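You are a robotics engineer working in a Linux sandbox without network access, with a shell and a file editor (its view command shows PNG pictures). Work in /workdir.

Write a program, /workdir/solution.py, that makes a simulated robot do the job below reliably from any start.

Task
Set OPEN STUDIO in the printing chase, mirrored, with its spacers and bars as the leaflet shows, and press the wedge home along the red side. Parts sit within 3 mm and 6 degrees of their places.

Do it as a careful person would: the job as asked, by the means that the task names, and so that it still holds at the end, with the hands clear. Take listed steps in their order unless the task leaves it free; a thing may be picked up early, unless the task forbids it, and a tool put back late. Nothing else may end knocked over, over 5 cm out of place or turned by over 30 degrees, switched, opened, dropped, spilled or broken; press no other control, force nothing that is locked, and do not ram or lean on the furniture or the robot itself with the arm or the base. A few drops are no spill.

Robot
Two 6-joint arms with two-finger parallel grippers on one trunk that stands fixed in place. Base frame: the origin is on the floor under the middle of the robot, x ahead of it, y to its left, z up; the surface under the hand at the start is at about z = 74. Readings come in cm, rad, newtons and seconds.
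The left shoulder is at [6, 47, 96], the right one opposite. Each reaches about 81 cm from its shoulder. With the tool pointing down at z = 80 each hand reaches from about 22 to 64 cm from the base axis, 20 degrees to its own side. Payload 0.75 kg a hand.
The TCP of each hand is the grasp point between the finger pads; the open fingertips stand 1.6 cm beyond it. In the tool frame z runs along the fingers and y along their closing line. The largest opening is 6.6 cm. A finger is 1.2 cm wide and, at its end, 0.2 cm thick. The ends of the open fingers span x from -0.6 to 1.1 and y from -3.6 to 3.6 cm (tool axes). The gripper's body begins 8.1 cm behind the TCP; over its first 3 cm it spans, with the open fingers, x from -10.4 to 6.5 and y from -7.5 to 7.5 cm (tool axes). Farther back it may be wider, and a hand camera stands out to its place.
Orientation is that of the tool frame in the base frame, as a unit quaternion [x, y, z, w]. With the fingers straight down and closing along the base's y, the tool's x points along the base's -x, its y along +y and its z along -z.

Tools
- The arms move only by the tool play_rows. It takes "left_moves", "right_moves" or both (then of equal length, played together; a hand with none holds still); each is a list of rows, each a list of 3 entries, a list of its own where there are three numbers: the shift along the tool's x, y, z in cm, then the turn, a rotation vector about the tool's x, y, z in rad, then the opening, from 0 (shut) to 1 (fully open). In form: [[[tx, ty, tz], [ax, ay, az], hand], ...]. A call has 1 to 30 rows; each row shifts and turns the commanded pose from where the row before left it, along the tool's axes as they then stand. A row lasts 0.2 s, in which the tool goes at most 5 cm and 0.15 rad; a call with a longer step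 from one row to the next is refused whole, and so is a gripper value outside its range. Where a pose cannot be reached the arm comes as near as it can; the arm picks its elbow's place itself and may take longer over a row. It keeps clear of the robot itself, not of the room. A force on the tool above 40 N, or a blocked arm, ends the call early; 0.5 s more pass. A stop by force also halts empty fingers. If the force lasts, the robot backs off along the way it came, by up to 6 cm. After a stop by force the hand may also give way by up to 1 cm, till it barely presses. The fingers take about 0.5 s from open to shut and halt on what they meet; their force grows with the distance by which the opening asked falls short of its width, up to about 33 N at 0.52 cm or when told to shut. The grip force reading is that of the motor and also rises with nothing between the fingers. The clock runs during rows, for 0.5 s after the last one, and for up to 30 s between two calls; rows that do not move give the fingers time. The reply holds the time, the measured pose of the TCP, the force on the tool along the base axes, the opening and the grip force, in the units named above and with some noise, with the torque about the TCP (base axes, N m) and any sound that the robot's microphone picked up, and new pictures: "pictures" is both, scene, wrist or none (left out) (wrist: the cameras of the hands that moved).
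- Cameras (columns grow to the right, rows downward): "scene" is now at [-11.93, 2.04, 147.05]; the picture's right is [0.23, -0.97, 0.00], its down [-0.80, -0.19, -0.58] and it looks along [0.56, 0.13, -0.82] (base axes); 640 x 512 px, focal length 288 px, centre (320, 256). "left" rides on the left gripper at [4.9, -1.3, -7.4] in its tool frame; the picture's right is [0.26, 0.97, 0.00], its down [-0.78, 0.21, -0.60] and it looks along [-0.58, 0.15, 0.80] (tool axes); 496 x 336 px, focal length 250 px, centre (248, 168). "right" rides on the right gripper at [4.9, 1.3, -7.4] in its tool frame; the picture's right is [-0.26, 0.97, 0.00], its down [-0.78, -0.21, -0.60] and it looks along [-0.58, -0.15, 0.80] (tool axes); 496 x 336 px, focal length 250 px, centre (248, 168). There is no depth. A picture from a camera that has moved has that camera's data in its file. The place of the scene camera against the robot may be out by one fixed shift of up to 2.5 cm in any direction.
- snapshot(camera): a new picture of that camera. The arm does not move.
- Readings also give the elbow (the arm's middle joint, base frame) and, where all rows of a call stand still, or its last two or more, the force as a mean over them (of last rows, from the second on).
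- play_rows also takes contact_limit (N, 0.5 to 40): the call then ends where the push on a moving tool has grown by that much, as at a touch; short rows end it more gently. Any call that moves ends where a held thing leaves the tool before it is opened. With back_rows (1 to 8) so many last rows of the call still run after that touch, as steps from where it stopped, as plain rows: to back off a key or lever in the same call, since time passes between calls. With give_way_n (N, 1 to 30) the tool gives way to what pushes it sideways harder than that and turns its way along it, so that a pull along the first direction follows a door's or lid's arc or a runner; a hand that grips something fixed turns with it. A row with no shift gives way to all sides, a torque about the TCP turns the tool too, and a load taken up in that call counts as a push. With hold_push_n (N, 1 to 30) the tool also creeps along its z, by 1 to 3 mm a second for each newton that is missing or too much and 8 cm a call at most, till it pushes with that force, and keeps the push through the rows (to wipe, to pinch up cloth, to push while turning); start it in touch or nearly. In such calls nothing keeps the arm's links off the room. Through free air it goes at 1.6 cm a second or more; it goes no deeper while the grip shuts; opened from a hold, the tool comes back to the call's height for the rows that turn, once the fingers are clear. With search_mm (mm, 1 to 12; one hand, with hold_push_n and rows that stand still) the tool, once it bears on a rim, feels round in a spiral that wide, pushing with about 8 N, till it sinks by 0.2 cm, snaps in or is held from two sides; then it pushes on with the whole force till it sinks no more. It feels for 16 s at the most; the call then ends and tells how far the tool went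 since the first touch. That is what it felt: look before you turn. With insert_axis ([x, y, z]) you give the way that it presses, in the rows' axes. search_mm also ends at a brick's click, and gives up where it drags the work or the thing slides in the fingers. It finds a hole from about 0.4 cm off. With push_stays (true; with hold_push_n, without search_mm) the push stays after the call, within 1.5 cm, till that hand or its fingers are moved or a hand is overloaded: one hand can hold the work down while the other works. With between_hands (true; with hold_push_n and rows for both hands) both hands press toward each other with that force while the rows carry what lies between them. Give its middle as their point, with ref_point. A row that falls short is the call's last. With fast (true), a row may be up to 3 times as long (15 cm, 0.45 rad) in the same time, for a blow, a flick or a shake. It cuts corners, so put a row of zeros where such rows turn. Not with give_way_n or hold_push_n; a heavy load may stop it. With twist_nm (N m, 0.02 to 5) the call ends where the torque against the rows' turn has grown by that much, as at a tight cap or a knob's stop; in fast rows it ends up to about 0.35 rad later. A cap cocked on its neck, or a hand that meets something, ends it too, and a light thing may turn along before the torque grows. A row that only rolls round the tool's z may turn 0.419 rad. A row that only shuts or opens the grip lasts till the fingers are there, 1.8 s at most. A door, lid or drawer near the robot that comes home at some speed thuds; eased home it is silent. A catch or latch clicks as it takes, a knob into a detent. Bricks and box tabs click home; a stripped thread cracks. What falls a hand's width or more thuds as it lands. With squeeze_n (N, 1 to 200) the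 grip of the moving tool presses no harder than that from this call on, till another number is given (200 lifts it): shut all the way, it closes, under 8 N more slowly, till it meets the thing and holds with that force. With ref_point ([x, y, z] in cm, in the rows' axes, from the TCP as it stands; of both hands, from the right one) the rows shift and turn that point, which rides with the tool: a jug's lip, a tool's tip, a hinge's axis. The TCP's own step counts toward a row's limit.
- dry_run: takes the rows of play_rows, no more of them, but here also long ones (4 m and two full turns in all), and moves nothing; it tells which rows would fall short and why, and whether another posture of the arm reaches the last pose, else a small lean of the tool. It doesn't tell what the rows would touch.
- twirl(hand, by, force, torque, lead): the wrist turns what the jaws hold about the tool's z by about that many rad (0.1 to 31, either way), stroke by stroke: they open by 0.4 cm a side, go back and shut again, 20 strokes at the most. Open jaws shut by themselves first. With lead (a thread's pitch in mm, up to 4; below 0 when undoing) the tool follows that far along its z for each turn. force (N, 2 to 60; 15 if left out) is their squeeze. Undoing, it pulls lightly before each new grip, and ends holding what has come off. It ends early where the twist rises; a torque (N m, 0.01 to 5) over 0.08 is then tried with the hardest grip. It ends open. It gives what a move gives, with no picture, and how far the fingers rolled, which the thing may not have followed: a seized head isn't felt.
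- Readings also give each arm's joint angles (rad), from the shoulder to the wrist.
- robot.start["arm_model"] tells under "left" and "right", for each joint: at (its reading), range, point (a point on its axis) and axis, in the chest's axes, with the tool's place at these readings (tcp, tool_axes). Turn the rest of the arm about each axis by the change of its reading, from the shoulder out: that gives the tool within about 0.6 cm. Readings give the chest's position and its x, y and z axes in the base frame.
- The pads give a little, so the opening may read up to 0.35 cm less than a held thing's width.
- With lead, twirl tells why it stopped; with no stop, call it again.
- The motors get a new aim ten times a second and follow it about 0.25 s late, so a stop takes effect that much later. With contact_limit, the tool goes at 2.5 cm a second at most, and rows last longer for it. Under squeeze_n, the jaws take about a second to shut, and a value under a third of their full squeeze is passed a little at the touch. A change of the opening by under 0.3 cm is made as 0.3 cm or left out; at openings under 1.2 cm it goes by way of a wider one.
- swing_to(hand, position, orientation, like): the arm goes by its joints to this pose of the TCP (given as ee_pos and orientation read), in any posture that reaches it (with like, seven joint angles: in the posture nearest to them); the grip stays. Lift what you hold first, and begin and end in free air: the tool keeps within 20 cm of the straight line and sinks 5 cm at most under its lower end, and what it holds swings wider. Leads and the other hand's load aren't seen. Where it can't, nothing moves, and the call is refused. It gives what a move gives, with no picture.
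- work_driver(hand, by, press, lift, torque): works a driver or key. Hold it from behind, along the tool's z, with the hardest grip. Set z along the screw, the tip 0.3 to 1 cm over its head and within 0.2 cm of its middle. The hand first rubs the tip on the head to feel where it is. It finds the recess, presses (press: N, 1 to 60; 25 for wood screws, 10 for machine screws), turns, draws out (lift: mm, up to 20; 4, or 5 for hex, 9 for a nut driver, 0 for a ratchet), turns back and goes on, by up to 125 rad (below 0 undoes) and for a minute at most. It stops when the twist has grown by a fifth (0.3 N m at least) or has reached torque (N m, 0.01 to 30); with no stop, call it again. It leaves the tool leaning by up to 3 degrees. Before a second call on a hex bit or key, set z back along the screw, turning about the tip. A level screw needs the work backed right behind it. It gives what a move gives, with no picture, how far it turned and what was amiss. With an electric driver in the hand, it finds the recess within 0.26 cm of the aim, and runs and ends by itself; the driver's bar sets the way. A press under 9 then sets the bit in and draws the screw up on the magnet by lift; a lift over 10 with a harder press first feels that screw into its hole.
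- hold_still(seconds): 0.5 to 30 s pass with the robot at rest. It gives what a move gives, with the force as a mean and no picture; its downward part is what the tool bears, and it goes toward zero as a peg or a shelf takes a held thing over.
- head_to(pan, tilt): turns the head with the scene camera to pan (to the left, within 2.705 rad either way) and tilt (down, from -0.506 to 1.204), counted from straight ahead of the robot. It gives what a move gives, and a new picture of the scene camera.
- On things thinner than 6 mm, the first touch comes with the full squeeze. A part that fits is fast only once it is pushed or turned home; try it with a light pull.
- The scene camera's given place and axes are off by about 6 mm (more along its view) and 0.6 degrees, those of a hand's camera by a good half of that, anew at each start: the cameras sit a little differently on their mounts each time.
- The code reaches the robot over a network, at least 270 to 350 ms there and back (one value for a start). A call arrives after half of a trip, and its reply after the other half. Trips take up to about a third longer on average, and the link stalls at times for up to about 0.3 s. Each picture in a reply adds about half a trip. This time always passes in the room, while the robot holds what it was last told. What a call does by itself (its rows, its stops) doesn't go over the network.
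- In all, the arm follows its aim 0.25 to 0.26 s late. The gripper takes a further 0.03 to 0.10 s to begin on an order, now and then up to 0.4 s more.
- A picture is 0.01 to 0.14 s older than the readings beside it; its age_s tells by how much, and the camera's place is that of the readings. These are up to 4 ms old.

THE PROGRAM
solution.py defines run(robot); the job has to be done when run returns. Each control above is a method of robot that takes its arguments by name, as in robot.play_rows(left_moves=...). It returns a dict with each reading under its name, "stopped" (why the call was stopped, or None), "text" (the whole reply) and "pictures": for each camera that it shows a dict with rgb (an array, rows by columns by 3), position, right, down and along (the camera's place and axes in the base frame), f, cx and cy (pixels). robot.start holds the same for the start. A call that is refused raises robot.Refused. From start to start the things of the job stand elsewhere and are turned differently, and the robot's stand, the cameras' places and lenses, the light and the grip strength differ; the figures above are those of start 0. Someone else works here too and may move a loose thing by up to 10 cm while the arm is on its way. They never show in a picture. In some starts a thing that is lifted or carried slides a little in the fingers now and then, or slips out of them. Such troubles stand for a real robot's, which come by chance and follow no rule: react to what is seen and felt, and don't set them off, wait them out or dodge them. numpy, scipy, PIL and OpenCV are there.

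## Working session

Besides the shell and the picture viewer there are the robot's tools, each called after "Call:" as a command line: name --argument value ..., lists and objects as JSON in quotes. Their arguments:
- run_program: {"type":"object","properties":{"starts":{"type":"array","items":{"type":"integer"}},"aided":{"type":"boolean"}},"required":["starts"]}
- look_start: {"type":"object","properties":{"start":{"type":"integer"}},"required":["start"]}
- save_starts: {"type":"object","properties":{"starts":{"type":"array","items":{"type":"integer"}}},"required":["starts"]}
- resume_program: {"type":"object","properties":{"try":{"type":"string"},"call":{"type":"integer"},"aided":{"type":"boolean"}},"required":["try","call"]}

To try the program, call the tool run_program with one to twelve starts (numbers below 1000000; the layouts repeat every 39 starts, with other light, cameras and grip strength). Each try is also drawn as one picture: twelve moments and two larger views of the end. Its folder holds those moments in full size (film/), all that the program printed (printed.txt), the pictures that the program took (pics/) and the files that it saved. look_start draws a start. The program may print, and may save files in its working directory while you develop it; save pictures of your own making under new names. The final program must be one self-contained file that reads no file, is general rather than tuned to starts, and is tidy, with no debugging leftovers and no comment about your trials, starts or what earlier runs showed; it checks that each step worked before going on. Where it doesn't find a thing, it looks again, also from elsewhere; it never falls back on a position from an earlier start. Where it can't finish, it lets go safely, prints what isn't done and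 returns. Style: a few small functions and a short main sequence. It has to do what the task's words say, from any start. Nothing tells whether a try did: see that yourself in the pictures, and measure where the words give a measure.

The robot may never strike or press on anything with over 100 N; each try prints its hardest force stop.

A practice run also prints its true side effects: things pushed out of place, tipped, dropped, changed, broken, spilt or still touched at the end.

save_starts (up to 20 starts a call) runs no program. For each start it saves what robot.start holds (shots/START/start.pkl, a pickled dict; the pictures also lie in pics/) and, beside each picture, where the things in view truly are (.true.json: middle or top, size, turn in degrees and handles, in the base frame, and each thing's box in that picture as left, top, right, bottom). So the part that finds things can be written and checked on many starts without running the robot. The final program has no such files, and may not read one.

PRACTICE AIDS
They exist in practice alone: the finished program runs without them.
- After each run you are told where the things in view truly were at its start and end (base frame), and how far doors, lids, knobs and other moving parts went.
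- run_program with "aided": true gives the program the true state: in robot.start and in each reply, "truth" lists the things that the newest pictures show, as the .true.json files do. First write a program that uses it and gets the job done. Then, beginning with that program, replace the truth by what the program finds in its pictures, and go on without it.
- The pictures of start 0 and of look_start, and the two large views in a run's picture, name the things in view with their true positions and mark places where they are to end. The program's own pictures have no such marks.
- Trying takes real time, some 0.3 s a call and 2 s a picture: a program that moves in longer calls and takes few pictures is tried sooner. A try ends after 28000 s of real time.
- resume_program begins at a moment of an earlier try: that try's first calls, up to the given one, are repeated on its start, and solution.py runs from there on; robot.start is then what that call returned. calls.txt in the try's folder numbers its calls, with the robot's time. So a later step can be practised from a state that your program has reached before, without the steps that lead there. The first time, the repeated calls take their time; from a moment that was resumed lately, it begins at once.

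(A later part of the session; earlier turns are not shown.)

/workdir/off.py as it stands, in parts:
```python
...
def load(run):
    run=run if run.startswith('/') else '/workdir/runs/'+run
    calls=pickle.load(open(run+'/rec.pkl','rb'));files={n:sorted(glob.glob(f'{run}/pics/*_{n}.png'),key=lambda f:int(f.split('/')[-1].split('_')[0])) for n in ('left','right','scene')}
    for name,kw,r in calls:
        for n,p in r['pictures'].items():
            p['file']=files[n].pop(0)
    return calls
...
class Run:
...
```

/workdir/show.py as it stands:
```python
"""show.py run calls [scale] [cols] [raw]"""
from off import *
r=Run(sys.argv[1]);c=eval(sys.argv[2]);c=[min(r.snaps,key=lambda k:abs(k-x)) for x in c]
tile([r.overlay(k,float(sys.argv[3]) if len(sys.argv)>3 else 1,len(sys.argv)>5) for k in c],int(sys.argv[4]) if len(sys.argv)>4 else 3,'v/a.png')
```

Call:
run_program --starts '[0,3,22,23,24,35,6,36]' --aided true

```text
start 0: the program ran to its end; ended at 158 s after 63 calls; force stops 0; side effects: none; picture: runs/023_start0/film.png
truly, at the start (base frame, cm): printing chase middle [52.2, 4.0, 74.8], turned -90.0 degrees; metal spacer middle [46.2, -11.7, 75.6], turned 0.0 degrees; letter o block middle [55.9, 27.0, 76.0], turned -90.0 degrees; letter p block middle [39.8, 17.9, 75.2], turned 123.0 degrees; letter e block middle [55.9, 20.5, 76.0], turned -90.0 degrees; letter n block middle [43.5, 36.7, 75.6], turned 96.0 degrees; metal spacer middle [42.8, -19.7, 74.9], turned 58.0 degrees; spacing bar middle [58.4, -15.7, 75.6], turned -90.0 degrees; letter s block middle [36.4, 30.4, 75.2], turned -32.0 degrees; letter t block middle [66.3, 28.6, 75.2], turned 96.0 degrees; letter u block middle [48.5, 24.2, 76.0], turned -90.0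 degrees; letter d block middle [53.8, 43.2, 75.2], turned 140.0 degrees; letter i block middle [55.9, 23.6, 76.0], turned -90.0 degrees; letter o block middle [48.5, 20.5, 76.0], turned -90.0 degrees; spacing bar middle [54.3, -15.7, 75.6], turned -90.0 degrees; locking wedge middle [50.3, -15.7, 76.1], turned -90.0 degrees
truly, at the end (base frame, cm): printing chase middle [52.2, 4.0, 74.8], turned -90.0 degrees; metal spacer middle [46.2, -11.7, 75.6], turned 0.0 degrees; letter o block middle [55.9, 27.0, 76.0], turned -90.0 degrees; letter p block middle [39.8, 17.9, 75.2], turned 123.0 degrees; letter e block middle [55.9, 20.5, 76.0], turned -90.0 degrees; letter n block middle [43.5, 36.7, 75.6], turned 96.0 degrees; metal spacer middle [42.8, -19.7, 74.9], turned 58.0 degrees; spacing bar middle [58.4, -15.7, 75.6], turned -90.0 degrees; letter s block middle [36.4, 30.4, 75.2], turned -32.0 degrees; letter t block middle [66.3, 28.6, 75.2], turned 96.0 degrees; letter u block middle [48.5, 24.2, 76.0], turned -90.0 degrees; letter d block middle [53.8, 43.2, 75.2], turned 140.0 degrees; letter i block middle [55.9, 23.6, 76.0], turned -90.0 degrees; letter o block middle [48.5, 20.5, 76.0], turned -90.0 degrees; spacing bar middle [54.3, -15.7, 75.6], turned -90.0 degrees; locking wedge middle [50.3, -15.7, 76.1], turned -90.0 degrees
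  37 !trouble no hand can push there
  39 !trouble no hand can push there
  41 !trouble no hand can push there
  43 !trouble no hand can push there
  45 !trouble no hand can push there
  47 !trouble no hand can push there
  49 !trouble no hand can push there
  51 !trouble no hand can push there
  53 !trouble no hand can push there
  55 !trouble no hand can push there
  57 !trouble no hand can push there
  59 !trouble no hand can push there
Not done: could not draw the chase nearer (no hand can push there).
calls 64 pics 30 real 148s cpu 19s clock 158

start 3: the program ran to its end; ended at 1219 s after 571 calls; force stops 0; side effects: none; picture: runs/023_start3/film.png
truly, at the start (base frame, cm): printing chase middle [52.2, -6.0, 74.8], turned -90.0 degrees; metal spacer middle [42.2, -22.9, 74.9], turned -157.0 degrees; letter o block middle [67.0, 21.1, 75.2], turned -150.0 degrees; letter p block middle [48.5, 6.9, 76.0], turned -90.0 degrees; letter e block middle [55.9, 16.3, 76.0], turned 57.0 degrees; letter n block middle [35.1, 22.7, 75.2], turned -59.0 degrees; metal spacer middle [45.7, -26.9, 75.6], turned -98.0 degrees; spacing bar middle [58.4, -25.7, 75.6], turned -90.0 degrees; letter s block middle [33.8, 13.2, 75.2], turned 13.0 degrees; letter t block middle [55.9, 6.8, 76.0], turned -90.0 degrees; letter u block middle [48.5, 14.2, 76.0], turned -90.0 degrees; letter d block middle [38.6, 31.7, 75.2], turned -148.0 degrees; letter i block middle [61.5, 22.5, 75.2], turned 45.0 degrees; letter o block middle [48.5, 10.5, 76.0], turned -90.0 degrees; spacing bar middle [54.3, -25.7, 75.6], turned -90.0 degrees; locking wedge middle [50.3, -25.7, 76.1], turned -90.0 degrees
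truly, at the end (base frame, cm): printing chase middle [54.5, -6.5, 74.8], turned -92.0 degrees; metal spacer middle [42.2, -22.9, 74.9], turned -157.0 degrees; letter o block middle [51.1, 36.1, 75.2], turned 109.0 degrees; letter p block middle [48.5, 6.9, 76.0], turned -90.0 degrees; letter e block middle [55.9, 16.3, 76.0], turned 57.0 degrees; letter n block middle [35.1, 22.7, 75.2], turned -59.0 degrees; metal spacer middle [56.4, -12.5, 75.2], turned 88.0 degrees; spacing bar middle [58.4, -25.7, 75.6], turned -90.0 degrees; letter s block middle [33.8, 13.2, 75.2], turned 13.0 degrees; letter t block middle [55.9, 6.8, 76.0], turned -90.0 degrees; letter u block middle [48.5, 14.2, 76.0], turned -90.0 degrees; letter d block middle [38.6, 31.7, 75.2], turned -148.0 degrees; letter i block middle [61.5, 22.5, 75.2], turned 45.0 degrees; letter o block middle [48.5, 10.5, 76.0], turned -90.0 degrees; spacing bar middle [54.3, -25.7, 75.6], turned -90.0 degrees; locking wedge middle [50.3, -25.7, 76.1], turned -90.0 degrees
  96 !cut short stopped in row 4 (right hand): the arm was blocked (hand on something outside); the commanded pose is now the measured one []
  99 !resync [-0.   -0.02 -0.01 -0.01  0.01  0.02]
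Not done: could not set the O, part 2 of 15 (too many steps).
calls 572 pics 117 real 1172s cpu 71s clock 1218

start 22: the program ran to its end; ended at 1851 s after 752 calls; force stops 0; side effects: none; picture: runs/023_start22/film.png
truly, at the start (base frame, cm): printing chase middle [52.2, 4.0, 74.8], turned -90.0 degrees; metal spacer middle [46.1, -9.2, 75.6], turned -123.0 degrees; letter o block middle [55.9, 27.0, 76.0], turned -90.0 degrees; letter p block middle [36.1, 17.3, 75.2], turned -1.0 degrees; letter e block middle [65.8, 30.2, 75.2], turned -170.0 degrees; letter n block middle [46.5, 40.8, 75.2], turned -138.0 degrees; metal spacer middle [45.6, -25.5, 74.8], turned -79.0 degrees; spacing bar middle [58.4, -15.7, 75.6], turned -90.0 degrees; letter s block middle [37.2, 27.0, 75.2], turned 116.0 degrees; letter t block middle [55.9, 16.9, 76.0], turned -90.0 degrees; letter u block middle [48.5, 24.2, 76.0], turned -90.0 degrees; letter d block middle [40.4, 39.7, 75.2], turned -44.0 degrees; letter i block middle [61.9, 32.6, 74.6], turned -121.0 degrees; letter o block middle [42.2, 19.2, 75.2], turned 3.0 degrees; spacing bar middle [54.3, -15.7, 75.6], turned -90.0 degrees; locking wedge middle [50.3, -15.7, 76.1], turned -90.0 degrees
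truly, at the end (base frame, cm): printing chase middle [51.9, 4.2, 74.8], turned -90.0 degrees; metal spacer middle [56.0, 10.2, 75.2], turned 90.0 degrees; letter o block middle [50.8, 9.8, 75.6], turned -90.0 degrees; letter p block middle [56.0, 3.1, 75.6], turned -91.0 degrees; letter e block middle [56.0, 5.3, 75.6], turned -90.0 degrees; letter n block middle [56.0, 7.8, 75.6], turned 90.0 degrees; metal spacer middle [55.9, -1.8, 75.2], turned -91.0 degrees; spacing bar middle [48.3, 4.3, 75.2], turned -90.0 degrees; letter s block middle [50.8, -1.5, 75.6], turned -90.0 degrees; letter t block middle [50.8, 0.8, 75.6], turned -91.0 degrees; letter u block middle [50.9, 3.2, 75.6], turned -91.0 degrees; letter d block middle [50.8, 5.7, 75.6], turned -90.0 degrees; letter i block middle [50.8, 7.7, 75.6], turned -90.0 degrees; letter o block middle [56.0, 0.5, 75.6], turned 89.0 degrees; spacing bar middle [53.4, 4.2, 75.2], turned -90.0 degrees; locking wedge middle [46.7, 4.3, 75.8], turned -90.0 degrees
  57 !trouble the I is not where it was
  86 !cut short stopped in row 4 (left hand): the arm was blocked (hand on something outside); the commanded pose is now the measured one []
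  89 !resync [ 0.   -0.01 -0.01  0.    0.    0.  ]
 382 !earlier S#10 2 [-0.12 -0.22  0.33 -0.17 -0.06  0.01]
 523 !trouble no room for the fingers beside the I
 679 !heard snap
 684 !resync [ 0.    0.09 -0.07  0.01 -0.01  0.01]
 704 !trouble the chase was not where it had been
 710 !trouble the chase was not where it had been
 716 !trouble the chase was not where it had been
 722 !trouble the chase was not where it had been
 728 !trouble the chase was not where it had been
 734 !trouble the chase was not where it had been
calls 753 pics 156 real 1967s cpu 237s clock 1851

start 23: the program ran to its end; ended at 336 s after 95 calls; force stops 0; side effects: none; picture: runs/023_start23/film.png
truly, at the start (base frame, cm): printing chase middle [42.2, 14.0, 74.8], turned -90.0 degrees; metal spacer middle [36.2, -1.7, 75.6], turned 0.0 degrees; letter o block middle [45.9, 37.0, 76.0], turned -90.0 degrees; letter p block middle [26.8, 15.8, 75.2], turned 139.0 degrees; letter e block middle [45.9, 30.5, 76.0], turned -90.0 degrees; letter n block middle [39.0, 48.1, 75.7], turned -22.0 degrees; metal spacer middle [38.9, -11.0, 75.6], turned -115.0 degrees; spacing bar middle [48.4, -5.7, 75.6], turned -90.0 degrees; letter s block middle [22.7, 39.8, 75.2], turned -51.0 degrees; letter t block middle [45.9, 26.8, 76.0], turned -90.0 degrees; letter u block middle [38.5, 34.2, 76.0], turned -90.0 degrees; letter d block middle [44.4, 54.3, 75.2], turned 165.0 degrees; letter i block middle [52.4, 43.4, 75.2], turned -6.0 degrees; letter o block middle [38.5, 30.5, 76.0], turned -90.0 degrees; spacing bar middle [44.3, -5.7, 75.6], turned -90.0 degrees; locking wedge middle [32.4, -7.1, 74.7], turned 95.0 degrees
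truly, at the end (base frame, cm): printing chase middle [36.2, 14.7, 74.8], turned -85.0 degrees; metal spacer middle [36.2, -1.7, 75.6], turned 0.0 degrees; letter o block middle [45.9, 37.0, 76.0], turned -90.0 degrees; letter p block middle [26.8, 15.8, 75.2], turned 139.0 degrees; letter e block middle [45.9, 30.5, 76.0], turned -90.0 degrees; letter n block middle [39.0, 48.1, 75.7], turned -22.0 degrees; metal spacer middle [39.0, -10.8, 75.6], turned -115.0 degrees; spacing bar middle [48.4, -5.7, 75.6], turned -90.0 degrees; letter s block middle [22.7, 39.8, 75.2], turned -51.0 degrees; letter t block middle [45.9, 26.8, 76.0], turned -90.0 degrees; letter u block middle [38.5, 34.2, 76.0], turned -90.0 degrees; letter d block middle [44.4, 54.3, 75.2], turned 165.0 degrees; letter i block middle [52.4, 43.4, 75.2], turned -6.0 degrees; letter o block middle [38.5, 30.5, 76.0], turned -90.0 degrees; spacing bar middle [44.3, -5.7, 75.6], turned -90.0 degrees; locking wedge middle [32.4, -7.1, 74.7], turned 95.0 degrees
  90 !trouble the spacer is not where it was
  90 !trouble no grip for the spacer
  90 !trouble no grip for the spacer
  90 !trouble no grip for the spacer
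  90 !trouble no grip for the spacer
  90 !trouble no grip for the spacer
  90 !trouble no grip for the spacer
  90 !trouble no grip for the spacer
  90 !trouble no grip for the spacer
  90 !trouble no grip for the spacer
  90 !trouble no grip for the spacer
  90 !trouble no grip for the spacer
  90 !trouble no grip for the spacer
  90 !trouble no grip for the spacer
  90 !trouble no grip for the spacer
  90 !trouble no grip for the spacer
  90 !trouble no grip for the spacer
  90 !trouble no grip for the spacer
  90 !trouble no grip for the spacer
  90 !trouble no grip for the spacer
  90 !trouble no grip for the spacer
  90 !trouble no grip for the spacer
  90 !trouble no grip for the spacer
Not done: could not set the spacer, part 1 of 15 (no grip for the spacer).
calls 96 pics 36 real 674s cpu 397s clock 336

start 24: the program ran to its end; ended at 1615 s after 693 calls; force stops 0; side effects: none; picture: runs/023_start24/film.png
truly, at the start (base frame, cm): printing chase middle [52.1, -6.3, 74.8], turned -88.0 degrees; metal spacer middle [46.7, -20.1, 75.6], turned -17.0 degrees; letter o block middle [56.2, 14.4, 76.0], turned -30.0 degrees; letter p block middle [39.0, 4.0, 75.2], turned 28.0 degrees; letter e block middle [61.0, 18.6, 75.2], turned -180.0 degrees; letter n block middle [40.3, 24.6, 75.2], turned -109.0 degrees; metal spacer middle [45.1, -26.5, 75.6], turned -95.0 degrees; spacing bar middle [58.4, -25.7, 75.6], turned -90.0 degrees; letter s block middle [48.5, 21.7, 76.0], turned -90.0 degrees; letter t block middle [55.9, 6.9, 76.0], turned -90.0 degrees; letter u block middle [48.5, 14.2, 76.0], turned -90.0 degrees; letter d block middle [40.9, 34.0, 75.2], turned -45.0 degrees; letter i block middle [65.3, 21.4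, 75.2], turned 65.0 degrees; letter o block middle [42.2, 13.6, 75.2], turned -22.0 degrees; spacing bar middle [54.3, -25.7, 75.6], turned -90.0 degrees; locking wedge middle [50.3, -25.7, 76.1], turned -90.0 degrees
truly, at the end (base frame, cm): printing chase middle [53.8, -4.8, 74.8], turned -85.0 degrees; metal spacer middle [57.4, 1.5, 75.2], turned -85.0 degrees; letter o block middle [58.2, -8.1, 75.6], turned 95.0 degrees; letter p block middle [58.0, -5.5, 75.6], turned -85.0 degrees; letter e block middle [57.8, -3.2, 75.6], turned -85.0 degrees; letter n block middle [57.6, -0.8, 75.6], turned 95.0 degrees; metal spacer middle [58.4, -10.4, 75.2], turned 95.0 degrees; spacing bar middle [50.3, -5.1, 75.2], turned 95.0 degrees; letter s block middle [53.3, -10.6, 75.6], turned -85.0 degrees; letter t block middle [53.1, -8.3, 75.6], turned -85.0 degrees; letter u block middle [52.9, -5.9, 75.6], turned -85.0 degrees; letter d block middle [52.7, -3.4, 75.6], turned -85.0 degrees; letter i block middle [52.5, -1.4, 75.6], turned -85.0 degrees; letter o block middle [52.4, 0.6, 75.6], turned 95.0 degrees; spacing bar middle [55.3, -4.6, 75.2], turned 95.0 degrees; locking wedge middle [48.7, -5.2, 75.8], turned 95.0 degrees
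 207 !trouble the right hand has met something
 667 !heard snap
calls 694 pics 125 real 1643s cpu 103s clock 1614

start 35: the program ran to its end; ended at 900 s after 347 calls; force stops 0; side effects: none; picture: runs/023_start35/film.png
truly, at the start (base frame, cm): printing chase middle [52.6, 4.9, 74.8], turned -91.0 degrees; metal spacer middle [46.1, -7.7, 75.6], turned -31.0 degrees; letter o block middle [65.8, 27.0, 75.2], turned 86.0 degrees; letter p block middle [36.9, 17.5, 75.2], turned 71.0 degrees; letter e block middle [55.9, 20.5, 76.0], turned -90.0 degrees; letter n block middle [42.8, 32.3, 75.6], turned 105.0 degrees; metal spacer middle [48.9, -25.4, 74.8], turned -87.0 degrees; spacing bar middle [58.4, -15.7, 75.6], turned -90.0 degrees; letter s block middle [48.5, 31.7, 76.0], turned -90.0 degrees; letter t block middle [55.9, 16.8, 76.0], turned -90.0 degrees; letter u block middle [42.9, 19.7, 75.6], turned 77.0 degrees; letter d block middle [55.6, 42.0, 75.2], turned -4.0 degrees; letter i block middle [66.6, 33.3, 75.2], turned -55.0 degrees; letter o block middle [48.5, 20.5, 76.0], turned -90.0 degrees; spacing bar middle [53.9, -12.5, 75.6], turned -84.0 degrees; locking wedge middle [39.8, -22.1, 74.7], turned 65.0 degrees
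truly, at the end (base frame, cm): printing chase middle [54.5, 3.3, 74.8], turned -92.0 degrees; metal spacer middle [46.1, -7.7, 75.6], turned -31.0 degrees; letter o block middle [65.8, 27.0, 75.2], turned 86.0 degrees; letter p block middle [56.6, 2.2, 75.6], turned -92.0 degrees; letter e block middle [56.6, 4.5, 75.6], turned -88.0 degrees; letter n block middle [56.8, 7.0, 75.6], turned -88.0 degrees; metal spacer middle [55.8, -2.7, 75.2], turned -94.0 degrees; spacing bar middle [58.4, -15.7, 75.6], turned -90.0 degrees; letter s block middle [48.5, 31.7, 76.0], turned -90.0 degrees; letter t block middle [55.9, 16.8, 76.0], turned -90.0 degrees; letter u block middle [42.9, 19.7, 75.6], turned 77.0 degrees; letter d block middle [55.6, 42.0, 75.2], turned -4.0 degrees; letter i block middle [66.6, 33.3, 75.2], turned -55.0 degrees; letter o block middle [56.7, -0.4, 75.6], turned 86.0 degrees; spacing bar middle [53.9, -12.5, 75.6], turned -84.0 degrees; locking wedge middle [39.8, -22.1, 74.7], turned 65.0 degrees
  75 !trouble no hand can push there
  77 !trouble no hand can push there
  79 !trouble no hand can push there
  81 !trouble no hand can push there
  83 !trouble no hand can push there
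  85 !trouble no hand can push there
  87 !trouble no hand can push there
 115 !cut short stopped in row 4 (left hand): the arm was blocked (hand on something outside); the commanded pose is now the measured one []
 118 !resync [ 0.   -0.02 -0.   -0.   -0.    0.01]
 132 !trouble the right hand has met something
 195 !trouble the left hand has met something
 285 !trouble the fingers missed the N
 328 !trouble no grip for the spacer
 328 !trouble no grip for the spacer
 328 !trouble no grip for the spacer
 328 !trouble no grip for the spacer
 328 !trouble no grip for the spacer
 328 !trouble no grip for the spacer
 328 !trouble no grip for the spacer
 328 !trouble no grip for the spacer
 328 !trouble no grip for the spacer
 328 !trouble no grip for the spacer
 328 !trouble no grip for the spacer
 328 !trouble no grip for the spacer
 328 !trouble no grip for the spacer
 328 !trouble no grip for the spacer
 328 !trouble no grip for the spacer
 328 !trouble no grip for the spacer
 328 !trouble no grip for the spacer
 328 !trouble no grip for the spacer
 328 !trouble no grip for the spacer
 328 !trouble no grip for the spacer
 328 !trouble no grip for the spacer
 328 !trouble no grip for the spacer
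 328 !trouble no grip for the spacer
Not done: could not set the spacer, part 6 of 15 (no grip for the spacer).
calls 348 pics 89 real 929s cpu 145s clock 900

start 6: the program ran to its end; ended at 225 s after 90 calls; force stops 0; side effects: none; picture: runs/023_start6/film.png
truly, at the start (base frame, cm): printing chase middle [52.3, -1.0, 74.8], turned -88.0 degrees; metal spacer middle [46.2, -16.7, 75.6], turned 0.0 degrees; letter o block middle [66.9, 26.1, 75.2], turned 10.0 degrees; letter p block middle [38.7, -0.2, 75.2], turned 128.0 degrees; letter e block middle [58.4, 16.2, 76.0], turned 17.0 degrees; letter n block middle [45.7, 38.8, 75.2], turned -55.0 degrees; metal spacer middle [42.9, -28.7, 75.2], turned 82.0 degrees; spacing bar middle [58.4, -20.7, 75.6], turned -90.0 degrees; letter s block middle [38.9, 15.1, 75.2], turned -29.0 degrees; letter t block middle [55.9, 11.8, 76.0], turned -90.0 degrees; letter u block middle [48.5, 19.2, 76.0], turned -90.0 degrees; letter d block middle [52.2, 35.8, 75.2], turned -23.0 degrees; letter i block middle [61.6, 23.4, 75.2], turned 35.0 degrees; letter o block middle [48.5, 15.5, 76.0], turned -90.0 degrees; spacing bar middle [54.3, -20.7, 75.6], turned -90.0 degrees; locking wedge middle [50.3, -20.7, 76.1], turned -90.0 degrees
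truly, at the end (base frame, cm): printing chase middle [52.3, -1.0, 74.8], turned -88.0 degrees; metal spacer middle [46.2, -16.7, 75.6], turned 0.0 degrees; letter o block middle [66.9, 26.1, 75.2], turned 10.0 degrees; letter p block middle [38.0, -15.0, 75.2], turned 173.0 degrees; letter e block middle [58.4, 16.2, 76.0], turned 17.0 degrees; letter n block middle [45.7, 38.8, 75.2], turned -55.0 degrees; metal spacer middle [42.9, -28.7, 75.2], turned 82.0 degrees; spacing bar middle [58.4, -20.7, 75.6], turned -90.0 degrees; letter s block middle [38.9, 15.1, 75.2], turned -29.0 degrees; letter t block middle [55.9, 11.8, 76.0], turned -90.0 degrees; letter u block middle [48.5, 19.2, 76.0], turned -90.0 degrees; letter d block middle [52.2, 35.8, 75.2], turned -23.0 degrees; letter i block middle [61.6, 23.4, 75.2], turned 35.0 degrees; letter o block middle [48.5, 15.5, 76.0], turned -90.0 degrees; spacing bar middle [54.3, -20.7, 75.6], turned -90.0 degrees; locking wedge middle [50.3, -20.7, 76.1], turned -90.0 degrees
  66 !trouble no hand can push there
  68 !trouble no hand can push there
  70 !trouble no hand can push there
  72 !trouble no hand can push there
  74 !trouble no hand can push there
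  76 !trouble no hand can push there
  78 !trouble no hand can push there
  80 !trouble no hand can push there
  82 !trouble no hand can push there
  84 !trouble no hand can push there
  86 !trouble no hand can push there
Not done: could not draw the chase nearer (no hand can push there).
calls 91 pics 36 real 210s cpu 26s clock 225

start 36: the program ran to its end; ended at 225 s after 82 calls; force stops 0; side effects: none; picture: runs/023_start36/film.png
truly, at the start (base frame, cm): printing chase middle [57.2, 4.0, 74.8], turned -90.0 degrees; metal spacer middle [50.5, -10.3, 75.6], turned 15.0 degrees; letter o block middle [66.4, 30.5, 75.6], turned -57.0 degrees; letter p block middle [41.8, 15.4, 75.2], turned 86.0 degrees; letter e block middle [73.1, 30.4, 75.2], turned -49.0 degrees; letter n block middle [44.3, 41.1, 75.2], turned 43.0 degrees; metal spacer middle [45.8, -17.5, 74.8], turned -55.0 degrees; spacing bar middle [63.4, -15.7, 75.6], turned -90.0 degrees; letter s block middle [37.9, 23.6, 75.2], turned -107.0 degrees; letter t block middle [60.9, 16.8, 76.0], turned -90.0 degrees; letter u block middle [53.5, 24.2, 76.0], turned -90.0 degrees; letter d block middle [63.8, 38.5, 75.6], turned 74.0 degrees; letter i block middle [58.4, 21.5, 76.0], turned 156.0 degrees; letter o block middle [53.5, 20.5, 76.0], turned -90.0 degrees; spacing bar middle [59.3, -15.7, 75.6], turned -90.0 degrees; locking wedge middle [55.3, -15.7, 76.1], turned -90.0 degrees
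truly, at the end (base frame, cm): printing chase middle [57.2, 4.0, 74.8], turned -90.0 degrees; metal spacer middle [50.5, -10.3, 75.6], turned 15.0 degrees; letter o block middle [66.4, 30.5, 75.6], turned -57.0 degrees; letter p block middle [41.8, 15.4, 75.2], turned 86.0 degrees; letter e block middle [73.1, 30.4, 75.2], turned -49.0 degrees; letter n block middle [44.3, 41.1, 75.2], turned 43.0 degrees; metal spacer middle [45.8, -17.5, 74.8], turned -55.0 degrees; spacing bar middle [63.4, -15.7, 75.6], turned -90.0 degrees; letter s block middle [37.9, 23.6, 75.2], turned -107.0 degrees; letter t block middle [60.9, 16.8, 76.0], turned -90.0 degrees; letter u block middle [53.5, 24.2, 76.0], turned -90.0 degrees; letter d block middle [63.8, 38.5, 75.6], turned 74.0 degrees; letter i block middle [58.4, 21.5, 76.0], turned 156.0 degrees; letter o block middle [53.5, 20.5, 76.0], turned -90.0 degrees; spacing bar middle [59.3, -15.7, 75.6], turned -90.0 degrees; locking wedge middle [55.3, -15.7, 76.1], turned -90.0 degrees
  56 !trouble no hand can push there
  58 !trouble no hand can push there
  60 !trouble no hand can push there
  62 !trouble no hand can push there
  64 !trouble no hand can push there
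  66 !trouble no hand can push there
  68 !trouble no hand can push there
  70 !trouble no hand can push there
  72 !trouble no hand can push there
  74 !trouble no hand can push there
  76 !trouble no hand can push there
  78 !trouble no hand can push there
Not done: could not draw the chase nearer (no hand can push there).
calls 83 pics 40 real 212s cpu 34s clock 225
```

```bash
cd /workdir && cat an31.py; cat off.py; cat calls.py; for s in 3 22 35 23 24; do echo == $s; grep '!' runs/023_start$s/log.txt | grep -v examine | awk '!s[$2$3$4$5$6$7]++' | cut -c1-150 | head -9; done
```

```text
"""offline test of pushes"""
from an30 import *
import off
class Stop(Exception): pass
def fake(world,path,opening,facing=UPRIGHT):
    c,h,t=plan_push(world,path,opening,facing);raise Stop('FAIL' if c>500 else f'''{h.name[0]}{"/".join(f"{np.degrees(np.arccos(min(1,-x[2,2]))):.0f}" for x in t) if np.ptp(t[:,2,2])>1e-4 else round(np.degrees(np.arccos(min(1,-t[0,2,2]))))}c{c:.1f}''')
off.reach_in=fake
def attempt(f,*a):
    try: f(*a)
    except Stop as e: return str(e)
def one(s):
    w=true_world(s);out=[];work=work_place(w);w.things=[t for t in w.things if t.kind in FLAT_KINDS or t.kind in('bar','wedge')]
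    out.append('pull '+attempt(move_chase,w,work))
    L=layout();bars=w.all('bar');wd=w.all('wedge')[0]
    for dx in (-2,0,2):
        w.chase.pose=shift(dx,0,0)@work;o=[]
        for b,k in zip(bars,(6,13)):
            b.pose=w.chase.pose@seat_of('bar',L[k][1]);b.placed=True;o.append(attempt(push_bar,w,b,L[k][1]))
        wd.pose=w.chase.pose@L[-1][1];wd.placed=True;w.forme=[wd];off.checkpoint=lambda w:0
        o.append(attempt(press_wedge,w));o.append(attempt(move_chase,w,w.home));out.append(' '.join(o))
    print(s,np.round(w.home[:2,3]),' | '.join(out),flush=True)
if __name__=='__main__':
    multiprocessing.Pool(2).map(one,eval(sys.argv[1]),1)
"""offline helpers: exec the source parts, load recorded runs"""
import sys,glob,pickle,json,time,cv2,numpy as np
sys.path.insert(0,'/workdir');import build
exec(compile(build.source()+open('/workdir/src/dev.py').read(),'sol','exec'))
def load(run):
    run=run if run.startswith('/') else '/workdir/runs/'+run
    calls=pickle.load(open(run+'/rec.pkl','rb'));files={n:sorted(glob.glob(f'{run}/pics/*_{n}.png'),key=lambda f:int(f.split('/')[-1].split('_')[0])) for n in ('left','right','scene')}
    for name,kw,r in calls:
        for n,p in r['pictures'].items():
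            p['file']=files[n].pop(0)
    return calls
class Lazy(dict):
    def __missing__(s,k):
        if k=='rgb': return cv2.imread(s['file'])[...,::-1].copy()
        raise KeyError(k)
def reply(c):
    r=dict(c[2]);r['pictures']={n:Lazy(p) for n,p in r['pictures'].items()};return r
class Fake:
    def __init__(s,calls): s.start=reply(calls[0])
def draw(picture,placed,scale=2,colour=(0,255,0),base=None):
    im=base if base is not None else cv2.resize(np.uint8(np.clip(picture.image,0,255))[...,::-1],None,fx=scale,fy=scale,interpolation=cv2.INTER_CUBIC).copy()
    for k,(sh,pose) in enumerate(placed):
        pts,_,_=edge_points(picture,sh,pose,placed[:k]+placed[k+1:],3)
        for p in picture.project(apply(pose,pts)): cv2.circle(im,tuple(int(v) for v in (p+.5)*scale),1,colour,-1)
    return im
def tile(ims,cols,path):
    ims=list(ims)+[ims[0]*0]*(-len(ims)%cols);cv2.imwrite(path,np.vstack([np.hstack(ims[i:i+cols]) for i in range(0,len(ims),cols)]))
def pictures(run):
    calls=load(run);robot=Fake(calls);world=World(robot);hands={h.name:h for h in world.hands};out=[]
    for n,h in hands.items(): h.study(robot.start['pictures'][n])
    for k,c in enumerate(calls):
        if not c[2]['pictures'] or k==0: continue
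        r=reply(c);n=list(r['pictures'])[0];h=hands[n];h.read(r);p=h.study(r['pictures'][n])
        ray=p.pose[:3,:3]@(0,-.22,.975);p.aimed=p.eye+ray*(75-p.eye[2])/ray[2];out.append(p)
    return out
def zoom(p,shape,pose,others=(),size=380,raw=False):
    pts,sp,to=edge_points(p,shape,pose,list(others));px,nm=edge_pixels(p,pose,pts,sp);off,st=edge_offsets(p,px,nm,to,2)
    c=p.project(apply(pose,shape.corners));lo,hi=c.min(0),c.max(0);mid=(lo+hi)/2;s=size/((hi-lo).max()+14)
    A=np.array([[s,0,size/2-s*mid[0]],[0,s,size/2-s*mid[1]]]);im=cv2.warpAffine(np.uint8(np.clip(p.image,0,255))[...,::-1].copy(),A,(size,size),flags=cv2.INTER_CUBIC)
    if not raw:
        for q,o,t in zip(px,off,st): cv2.circle(im,tuple(int(round(v)) for v in A@np.r_[q,1]),1,(255,0,255) if t<.25 else (0,255,0) if abs(o)<.9 else (255,255,0),-1)
    return im
class Run:
    def __init__(s,run):
        s.name=run;s.calls=load(run);s.snaps={n['call']:n for n in pickle.load(open(f'/workdir/runs/{run}/snaps.pkl','rb'))}
    def picture(s,call,before=False):
        n=s.snaps[call];hp=n['hand_before' if before else 'hand_pose'];p=Picture(reply(s.calls[call])['pictures'][n['hand']],hp@n['mount']);p.mask_fingers(hp,n['width']);p.sort_colours(n['wood']);return p
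    def things(s,call,before=False):
        n=s.snaps[call];g=n['grasp_before' if before else 'grasp']
        return [(k,sl,(n['hand_before' if before else 'hand_pose']@g if h and g is not None else P),h,pl) for k,sl,P,h,pl in n['before' if before else 'things']]
    def overlay(s,call,scale=1,raw=False):
        p=s.picture(call);im=draw(p,[] if raw else [(SHAPES[k],P) for k,_,P,_,_ in s.things(call)],scale);cv2.putText(im,str(call),(4,14),0,.5,(0,255,255),1);return im
def world_at(run,call):
    C=pickle.load(open(f'/workdir/runs/{run}/rec.pkl','rb'));K=pickle.load(open(f'/workdir/runs/{run}/checks.pkl','rb'))
    class R: start=C[call][2]
    return restore(R,K[call])
"""calls.py run a b : compact list of calls"""
import sys,pickle,numpy as np
np.set_printoptions(precision=2,suppress=True,linewidth=200)
C=pickle.load(open(f'/workdir/runs/{sys.argv[1]}/rec.pkl','rb'))
for k in range(int(sys.argv[2]),min(int(sys.argv[3])+1,len(C))):
    n,kw,r=C[k];h='left' if 'left_moves' in kw else 'right';m=kw.get(h+'_moves',[])
    print(k,h[0],len(m),'sum',np.sum([x[0] for x in m],0),'op%.2f'%(m[-1][2]*6.6),'pos',np.array(r[h+'_ee_pos']),'F',np.array(r[h+'_wrist_force']),'w',r[h+'_width'],r[h+'_finger_force'],'PIC'*bool(r['pictures']),r['stopped'] or '',{a:b for a,b in r.items() if 'sound' in a or 'hear' in a or 'reach' in a} or '',{a:b for a,b in kw.items() if 'moves' not in a and a!='pictures'} or '')
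== 3
  53 !chase (53.02,-6.53,74.79 y-90.6 t0.3) (37.00,-6.49,74.80 y-90.3 t0.2)
  69 !chase (50.99,-6.90,74.79 y-94.4 t0.1) (37.00,-6.49,74.80 y-90.3 t0.2)
  84 !chase (49.09,-7.32,74.81 y-95.6 t0.1) (37.00,-6.49,74.80 y-90.3 t0.2)
  96 !cut short stopped in row 4 (right hand): the arm was blocked (hand on something outside); the commanded pose is now the measured one []
  99 !resync [-0.   -0.02 -0.01 -0.01  0.01  0.02]
 101 !chase (40.25,-7.41,74.80 y-114.8 t0.2) (37.00,-6.49,74.80 y-90.3 t0.2)
 115 !chase (38.31,-6.22,74.80 y-107.8 t0.2) (37.00,-6.49,74.80 y-90.3 t0.2)
 123 !gauge spacer#16 1.72 1.80
 149 !set spacer#16 right 1.45 [-0.1  -0.38  0.03 -0.   -0.    0.02] True true(-0.1,-0.3,0.0 y1 t0) ch[37.5, -5.8]-107
== 22
  52 !chase (51.70,3.48,74.78 y-90.2 t0.2) (37.00,3.51,74.78 y-90.0 t0.1)
  52 !stage I#15 (45.37,11.93,75.18 y-3.7 t90.6) left 5.41 (29.80,24.51,75.56 y176.3 t11.5)
  57 !trouble the I is not where it was
  59 !chase (51.71,3.48,74.79 y-90.1 t0.1) (37.00,3.51,74.78 y-90.0 t0.1)
  74 !chase (49.44,3.93,74.79 y-86.4 t0.1) (37.00,3.51,74.78 y-90.0 t0.1)
  86 !cut short stopped in row 4 (left hand): the arm was blocked (hand on something outside); the commanded pose is now the measured one []
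  89 !resync [ 0.   -0.01 -0.01  0.    0.    0.  ]
  91 !chase (38.47,3.91,74.77 y-87.3 t0.1) (37.00,3.51,74.78 y-90.0 t0.1)
 105 !gauge spacer#20 1.75 1.80
== 35
  75 !chase (53.43,4.55,74.81 y-91.3 t0.2) (37.00,4.53,74.80 y-91.2 t0.1)
  75 !trouble no hand can push there
  77 !chase (53.42,4.55,74.81 y-91.3 t0.2) (37.00,4.53,74.80 y-91.2 t0.1)
  79 !chase (53.42,4.56,74.81 y-91.3 t0.2) (37.00,4.53,74.80 y-91.2 t0.1)
  85 !chase (53.41,4.55,74.82 y-91.4 t0.2) (37.00,4.53,74.80 y-91.2 t0.1)
 104 !chase (52.84,4.65,74.80 y-90.8 t0.0) (37.00,4.53,74.80 y-91.2 t0.1)
 115 !cut short stopped in row 4 (left hand): the arm was blocked (hand on something outside); the commanded pose is now the measured one []
 118 !resync [ 0.   -0.02 -0.   -0.   -0.    0.01]
 120 !chase (38.07,5.03,74.79 y-88.4 t0.2) (37.00,4.53,74.80 y-91.2 t0.1)
== 23
  63 !chase (43.72,13.05,74.78 y-90.6 t0.1) (37.00,15.55,74.78 y-88.3 t0.1)
  75 !chase (37.85,13.68,74.79 y-85.3 t0.1) (37.00,15.55,74.78 y-88.3 t0.1)
  84 !gauge spacer#17 1.74 1.80
  90 !trouble the spacer is not where it was
  90 !stage spacer#16 (33.87,0.57,75.15 y2.9 t12.5) None 1000 None
  90 !trouble no grip for the spacer
  93 !chase (37.99,13.68,74.79 y-85.3 t0.1) (39.70,15.55,74.78 y-88.3 t0.1)
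== 24
  52 !chase (51.96,-6.43,74.81 y-88.2 t0.3) (37.00,-6.39,74.81 y-88.0 t0.2)
  52 !stage P#12 (38.84,3.96,75.15 y27.6 t0.1) left 1.00 (30.10,7.61,75.25 y-62.4 t0.0)
  73 !chase (51.91,-6.40,74.81 y-88.2 t0.3) (37.00,-6.39,74.81 y-88.0 t0.2)
  89 !chase (49.96,-6.90,74.79 y-91.2 t0.0) (37.00,-6.39,74.81 y-88.0 t0.2)
 106 !chase (47.07,-7.21,74.79 y-94.4 t0.0) (37.00,-6.39,74.81 y-88.0 t0.2)
 120 !chase (37.96,-6.84,74.81 y-90.6 t0.2) (37.00,-6.39,74.81 y-88.0 t0.2)
 126 !gauge spacer#16 1.75 1.80
 153 !set spacer#16 right 1.05 [-0.17 -0.24  0.02 -0.   -0.    0.01] True true(-0.2,-0.2,0.0 y1 t0) ch[38.2, -6.8]-90
 153 !stage O#7 (56.19,14.31,75.95 y149.7 t0.0) left 0.79 (54.60,32.11,75.25 y59.7 t0.0)
```

```bash
cd /workdir && python3 calls.py 023_start3 54 68 | cut -c1-170; echo; python3 calls.py 023_start3 90 99| cut -c1-170; grep '!' runs/023_start3/log.txt | grep -A5 'set spacer' | cut -c1-150;  grep 'stage' runs/023_start3/log.txt | tail -3; python3 - <<'E'
import pickle
C=pickle.load(open('runs/023_start3/rec.pkl','rb'));print(C[96][2]['text'][:900])
E
```

```text
54 r 30 sum [0.66 0.31 6.3 ] op6.60 pos [47.46 -6.53 81.31] F [-0.9 -1.5  1.9] w 6.6 0.1    
55 r 5 sum [-0.59 -0.31  0.41] op6.60 pos [47.16 -6.03 81.04] F [ 0.3 -0.4  2.2] w 6.6 0.0    
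56 r 1 sum [0 0 0] op6.60 pos [47.13 -6.04 80.88] F [-2.4 -3.1  1.1] w 6.6 0.0 PIC   
57 r 6 sum [-0.4   0.62  3.32] op6.60 pos [47.17 -6.32 77.6 ] F [-2.7 -1.7  1.6] w 6.6 0.1    
58 r 2 sum [ 0.56 -0.74 -1.31] op6.60 pos [47.21 -6.21 77.79] F [-4.4 -4.5 -1.2] w 6.6 0.0    
59 r 2 sum [-0.21  0.25  0.19] op6.60 pos [47.28 -6.22 77.82] F [ 3.   4.  -0.8] w 6.6 0.0    
60 r 2 sum [-0.03  0.01 -0.  ] op6.60 pos [47.18 -6.36 77.82] F [-2.  -2.4 -1.2] w 6.6 0.0    
61 r 7 sum [-0.59 -0.21  1.05] op6.60 pos [47.16 -6.33 76.06] F [ 7.2  7.5 -3.5] w 6.6 0.1    
62 r 8 sum [-1.32  0.44  1.32] op6.60 pos [47.02 -6.45 76.02] F [-3.2 -5.6  2.6] w 6.56 0.0    
63 r 26 sum [-15.71   0.5   -2.92] op6.60 pos [30.49 -6.41 75.63] F [ 5.2  7.  -3.5] w 6.6 0.0    
64 r 2 sum [1.37 0.16 0.48] op6.60 pos [31.42 -6.38 75.9 ] F [-4.4 -7.2  1.6] w 6.6 0.0    
65 r 6 sum [-0.15 -0.62 -6.14] op6.60 pos [31.37 -6.45 80.78] F [-0.7 -1.1 -3.8] w 6.6 0.0    
66 r 18 sum [ 3.18  1.5  -4.92] op6.60 pos [32.19 -6.54 86.79] F [ 2.6  6.3 -2.3] w 6.6 0.1    
67 r 1 sum [0 0 0] op6.60 pos [32.14 -6.55 86.78] F [ 1.1  3.3 -3.7] w 6.6 0.1 PIC   
68 r 13 sum [  0.35   1.62 -13.92] op6.60 pos [ 24.79 -10.42  98.24] F [ 2.2  5.2 -0.7] w 6.6 0.0    

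90 r 2 sum [ 0.05  0.02 -0.04] op6.60 pos [43.55 -6.59 77.56] F [-4.  -3.9 -1.5] w 6.6 0.1    
91 r 2 sum [-0.02 -0.04 -0.05] op6.60 pos [43.6  -6.55 77.68] F [ 0.3  1.  -1.8] w 6.6 0.1    
92 r 4 sum [-0.85  0.5   2.78] op6.60 pos [43.69 -6.57 76.18] F [2.6 1.5 2.5] w 6.6 0.2    
93 r 3 sum [-0.69 -0.44 -1.19] op6.60 pos [43.16 -6.61 76.07] F [ 8.6  7.8 -1.8] w 6.6 0.1    
94 r 19 sum [-12.14   0.72  -0.43] op6.60 pos [34.81 -7.62 77.09] F [14.9 -0.9  3.7] w 6.6 0.1    
95 r 4 sum [-3.13 -0.26  1.51] op6.60 pos [32.85 -6.73 77.09] F [16.2 -2.9 16.1] w 6.6 0.0    
96 r 4 sum [-2.21 -0.23  1.42] op6.60 pos [32.49 -6.53 76.75] F [ 1.7  3.5 -1.1] w 6.6 0.1  stopped in row 4 (right hand): the arm was blocked (hand on something outside)
97 r 2 sum [ 1.38 -0.75 -1.21] op6.60 pos [33.76 -6.45 77.61] F [-1.5 -2.7 -2.2] w 6.6 0.0    
98 r 6 sum [ 0.42 -0.85 -6.8 ] op6.60 pos [33.98 -6.06 83.88] F [-0.4 -0.2 -3.4] w 6.6 0.1    
99 r 18 sum [ 2.1   1.48 -3.65] op6.60 pos [35.08 -7.46 88.32] F [ 3.8  5.9 -1.7] w 6.6 0.2    
 149 !set spacer#16 right 1.45 [-0.1  -0.38  0.03 -0.   -0.    0.02] True true(-0.1,-0.3,0.0 y1 t0) ch[37.5, -5.8]-107
 149 !stage O#13 (67.94,20.33,75.15 y29.6 t0.0) left 3.08 (55.71,32.01,75.25 y119.6 t0.0)
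 166 !stage O#13 (55.68,32.22,75.10 y118.9 t0.7) left 0.26 (48.71,32.01,75.25 y73.9 t0.0)
 181 !stage O#13 (48.82,32.08,75.12 y73.1 t0.8) left 0.26 (55.71,32.01,75.25 y-61.9 t0.0)
 199 !stage O#13 (55.73,31.88,74.98 y-62.3 t10.6) left 0.25 (52.21,35.51,75.25 y-152.1 t0.0)
 216 !stage O#13 (52.29,35.70,75.10 y-151.7 t11.8) left 0.20 (55.71,32.01,75.25 y118.5 t0.0)
 505 !stage O#13 (45.08,35.28,75.03 y-25.4 t10.5) left 0.26 (52.21,35.51,75.25 y-70.3 t0.0)
 522 !stage O#13 (52.29,35.62,75.12 y-70.5 t1.1) left 0.20 (48.71,32.01,75.25 y-70.5 t0.0)
 536 !stage O#13 (48.42,31.89,74.95 y-71.2 t10.2) left 0.21 (52.21,35.51,75.25 y-71.0 t0.0)
clock: 263.8
left_ee_pos: [27.66, 41.32, 98.04]
left_orientation: [-0.001, 1.0, -0.009, -0.015]
left_wrist_force: [1.6, -0.7, -0.6]
left_moment: [-0.03, 0.0, 0.01]
left_width: 6.6
left_finger_force: 0.1
left_joint angles: [0.234, -0.394, 0.0, 2.236, 0.024, 1.326, 0.229]
left_elbow: [0.1, 48.41, 126.0]
right_ee_pos: [32.49, -6.53, 76.75]
right_orientation: [1.0, -0.027, 0.005, -0.009]
right_wrist_force: [1.7, 3.5, -1.1]
right_moment: [-0.06, 0.02, 0.08]
right_width: 6.6
right_finger_force: 0.1
right_joint angles: [0.991, 0.71, 0.0, 1.511, 0.002, 0.901, -2.1]
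right_elbow: [19.21, -26.91, 114.91]
right joints allow a turn about the tool's z of: [5.061, -0.873]
chest position: [-0.02, -0.02, 96.0]
chest axes: [[1.0, 0.0, 0.0], [0.0, 1.0, 0.0], [0.0, 0.0, 1.0]]
head pan, tilt: [-0.058, 0.878]
stops so far: 1
stopped in row 4 (right hand): the arm was blocked (hand on something outside); the c
```

```bash
cd /workdir && export OMP_NUM_THREADS=1; python3 - <<'E'
from off import *
r=Run('023_start23')
for c,n in r.snaps.items():
    T={(k,s):P for k,s,P,_,_ in n['things']}
    print(c,n['hand'][0],np.round(n['hand_pose'][:3,3]-r.calls[c][2][n['hand']+'_ee_pos'],1),' '.join(f'{k[0][:3]}{k[1]}{np.round(P[:2,3],1)}' for k,P in T.items() if k[0] in('chase','spacer','bar board')))
E
grep -E '^ +(8[4-9]|90) ' runs/023_start23/log.txt | grep -E 'spacer' | grep -v '!' | cut -c1-140
```

```text
1 l [-0.  0.  0.] 
2 r [ 0. -0. -0.] 
6 l [0.  0.1 0. ] 
8 l [-0.  -0.1  0. ] 
10 l [-0.  0. -0.] 
12 l [1.8 1.3 0.6] cha0[44.5 12.6]
14 l [ 1.2 -1.1 -0.3] cha0[43.3 12.1]
16 l [ 2.1  0.1 -0.1] cha0[43.5 12.2]
18 l [ 2.6 -1.1  0.2] cha0[43.8 12.6]
20 l [ 2.4 -1.2  0.2] cha0[43.9 12.7]
22 l [ 2.5 -1.   0.2] cha0[43.9 12.6]
24 l [ 2.1 -1.4  0.2] cha0[43.9 12.6]
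26 l [ 2.1 -1.1  0.1] cha0[43.8 12.7]
28 l [ 2.3 -1.   0.2] cha0[43.7 12.7]
30 l [ 1.9 -2.1  0.4] cha0[43.5 12.8]
32 l [ 2.4 -0.8  0.4] cha0[43.5 12.8]
34 l [ 2.3 -0.6  0.1] cha0[43.5 12.8]
36 l [ 1.7 -1.  -0.1] cha0[43.6 12.8]
38 l [ 2.2 -1.9  0.4] cha0[43.6 12.8]
40 l [ 2.  -0.9  0.2] cha0[43.6 12.8]
43 r [-3.5  4.2  5.2] cha0[43.6 12.8]
46 r [0.  5.5 4.9] cha0[43.6 12.8]
49 r [-2.   2.9  1. ] cha0[37.9 17. ]
51 r [-0.8  1.3  1.6] cha0[40.9 14.8]
53 r [-2.1  1.9  0.4] cha0[40.6 15.6] bar15[40.9 -4.5]
55 r [-2.1  1.9  0.8] cha0[39.7 15.6] bar15[40.2 -4.4]
57 r [-1.6  2.2  0.4] cha0[39.8 15.9] bar15[40.4 -4.1]
61 l [ 1.6 -0.9 -0. ] cha0[39.8 15.9] bar15[40.4 -4.1] spa16[34.3  0.1] spa17[37.3 -9.5]
63 l [ 1.8 -0.6 -0.1] cha0[39.9 15.8] bar15[40.4 -4.2] spa16[34.4  0. ] spa17[37.4 -9.6]
65 l [ 1.5 -1.  -0.1] cha0[43.7 13.1] bar15[40.5 -4.2] spa16[34.5  0. ] spa17[37.5 -9.6]
75 l [ 1.8 -1.  -0.1] cha0[37.8 13.7] bar15[40.5 -3.9] spa16[34.5  0.3] spa17[37.5 -9.3]
78 r [-1.5  2.4 -0.3] cha0[37.9 13.7] bar15[40.2 -3.4] spa16[34.3  0.4] spa17[37.  -8.2]
80 r [-2.   1.7 -0.3] cha0[38.  13.7] bar15[39.9 -3.5] spa16[33.9  0.6] spa17[36.8 -9. ]
90 l [ 1.  -1.  -0.2] cha0[38.  13.7] bar15[39.9 -3.5] spa16[33.9  0.6] spa17[36.8 -9. ]
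93 l [ 1.4 -1.4  0.1] cha0[38.  13.7] bar15[39.9 -3.5] spa16[33.9  0.6] spa17[36.8 -9. ]
  84 take spacer#17 1.80 1.74 (0.22,-0.03,1.87 y90.2 t179.3)
  90 track spacer#17 [s0.23 n51 (37.79,-9.12,75.60 y74.3 t0.8)] 0.14 1.00
```

```bash
cd /workdir && export OMP_NUM_THREADS=1; grep -E '^ +(4[0-9]|5[0-7]) ' runs/023_start23/log.txt | grep -E 'absorb|chase' | cut -c1-120 | head -40; python3 show.py 023_start23 "[43,46,49,51]" 1 2
```

```text
  40 absorb chase#0 [s0.92 n129 (43.51,12.55,74.89 y-91.1 t0.2)] 0.96 4.67
  40 track chase#0 [s0.92 n129 (43.51,12.55,74.89 y-91.1 t0.2)] 0.96 0.38
  40 absorb E#8 [s0.95 n34 (47.53,29.28,75.90 y-90.9 t0.1)] 1.10 0.68
  40 absorb R#3 [s0.86 n52 (40.16,36.92,75.99 y-90.9 t3.8)] 1.01 9.84
  40 absorb O#9 [s0.93 n39 (47.63,35.90,75.96 y89.7 t1.9)] 1.07 4.79
  40 absorb T#4 [s0.87 n34 (47.44,25.70,75.97 y-90.9 t0.0)] 1.02 2.56
  40 absorb O#5 [s0.82 n55 (40.09,29.51,75.96 y89.0 t0.0)] 0.97 0.22
  40 absorb U#6 [s0.81 n45 (40.15,33.25,75.96 y-91.0 t3.0)] 0.96 2.34
  40 absorb letter board#2 [s0.76 n39 (43.87,35.15,74.39 y89.0 t0.1)] 0.71 3.13
  40 absorb A#7 [s0.91 n23 (47.67,40.09,75.97 y-90.9 t0.0)] 0.90 0.95
  40 absorb P#14 [s0.89 n49 (28.07,14.93,75.20 y138.8 t0.9)] 1.04 0.00
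  43 absorb letter board#2 [s0.99 n18 (50.16,25.42,62.28 y85.9 t10.6)] 1.00 8.54
  43 found chase [s0.37 n229 (39.90,5.73,73.58 y-87.9 t14.7)] 0.46
  43 found chase [s0.45 n246 (39.35,2.08,75.27 y96.9 t12.3)] 0.31
  43 found chase [s0.39 n251 (41.36,0.71,71.55 y4.3 t8.3)] 0.29
  43 track chase#0 [s0.29 n249 (46.76,10.70,77.99 y-87.7 t5.7)] 0.13 1.00
  46 track chase#0 [s0.25 n83 (39.30,9.68,71.88 y-86.2 t4.4)] 0.35 0.75
  46 found chase [s0.38 n178 (76.43,1.87,74.58 y-178.8 t4.0)] 0.33
  46 track chase#0 [s0.35 n84 (39.23,8.34,72.16 y-85.4 t7.2)] 0.37 0.75
  49 absorb chase#0 [s0.74 n131 (36.32,21.07,80.34 y-85.4 t10.3)] 0.87 35.40
  49 track chase#0 [s0.74 n131 (36.32,21.07,80.34 y-85.4 t10.3)] 0.87 0.75
  51 absorb chase#0 [s0.90 n171 (37.45,16.85,73.82 y-85.5 t1.7)] 0.95 8.48
  51 track chase#0 [s0.90 n171 (37.45,16.85,73.82 y-85.5 t1.7)] 0.95 0.62
  51 absorb P#14 [s0.91 n40 (23.98,18.02,75.70 y141.7 t1.8)] 1.04 26.58
  51 absorb leaflet#1 [s0.62 n14 (55.51,16.20,88.84 y-89.7 t0.4)] 0.69 6.97
  51 absorb bar board#15 [s0.80 n119 (40.90,-5.36,74.92 y90.9 t1.8)] 0.87 0.05
  53 absorb chase#0 [s0.79 n231 (41.41,15.38,76.59 y-88.3 t0.7)] 0.90 12.80
  53 track chase#0 [s0.79 n231 (41.41,15.38,76.59 y-88.3 t0.7)] 0.90 0.75
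  53 absorb bar board#15 [s0.92 n52 (41.06,-4.24,74.40 y91.4 t0.0)] 0.82 1.16
  55 absorb P#14 [s1.00 n21 (26.29,17.39,75.85 y139.3 t0.5)] 1.00 15.46
  55 absorb chase#0 [s0.85 n74 (39.60,15.74,74.93 y-87.6 t0.5)] 0.78 6.80
  55 track chase#0 [s0.85 n74 (39.60,15.74,74.93 y-87.6 t0.5)] 0.78 0.25
  55 absorb bar board#15 [s0.81 n98 (40.09,-4.43,74.60 y91.4 t0.3)] 0.84 0.25
  57 absorb chase#0 [s0.92 n86 (39.05,16.08,75.11 y-87.8 t0.7)] 0.96 14.12
  57 track chase#0 [s0.92 n86 (39.05,16.08,75.11 y-87.8 t0.7)] 0.96 0.25
  57 absorb bar board#15 [s0.77 n72 (40.49,-3.94,74.33 y92.1 t0.5)] 0.88 0.29
  57 absorb spacer#16 [s1.00 n24 (34.32,0.03,75.31 y2.5 t9.6)] 1.00 0.06
  57 absorb spacer#17 [s0.90 n29 (37.34,-9.51,75.32 y66.4 t3.9)] 0.95 0.00
  57 absorb bar#18 [s0.99 n68 (42.55,-3.92,75.61 y92.5 t1.5)] 0.99 0.00
  57 absorb bar#19 [s0.99 n41 (46.75,-3.82,75.32 y92.7 t2.0)] 0.99 0.01
```

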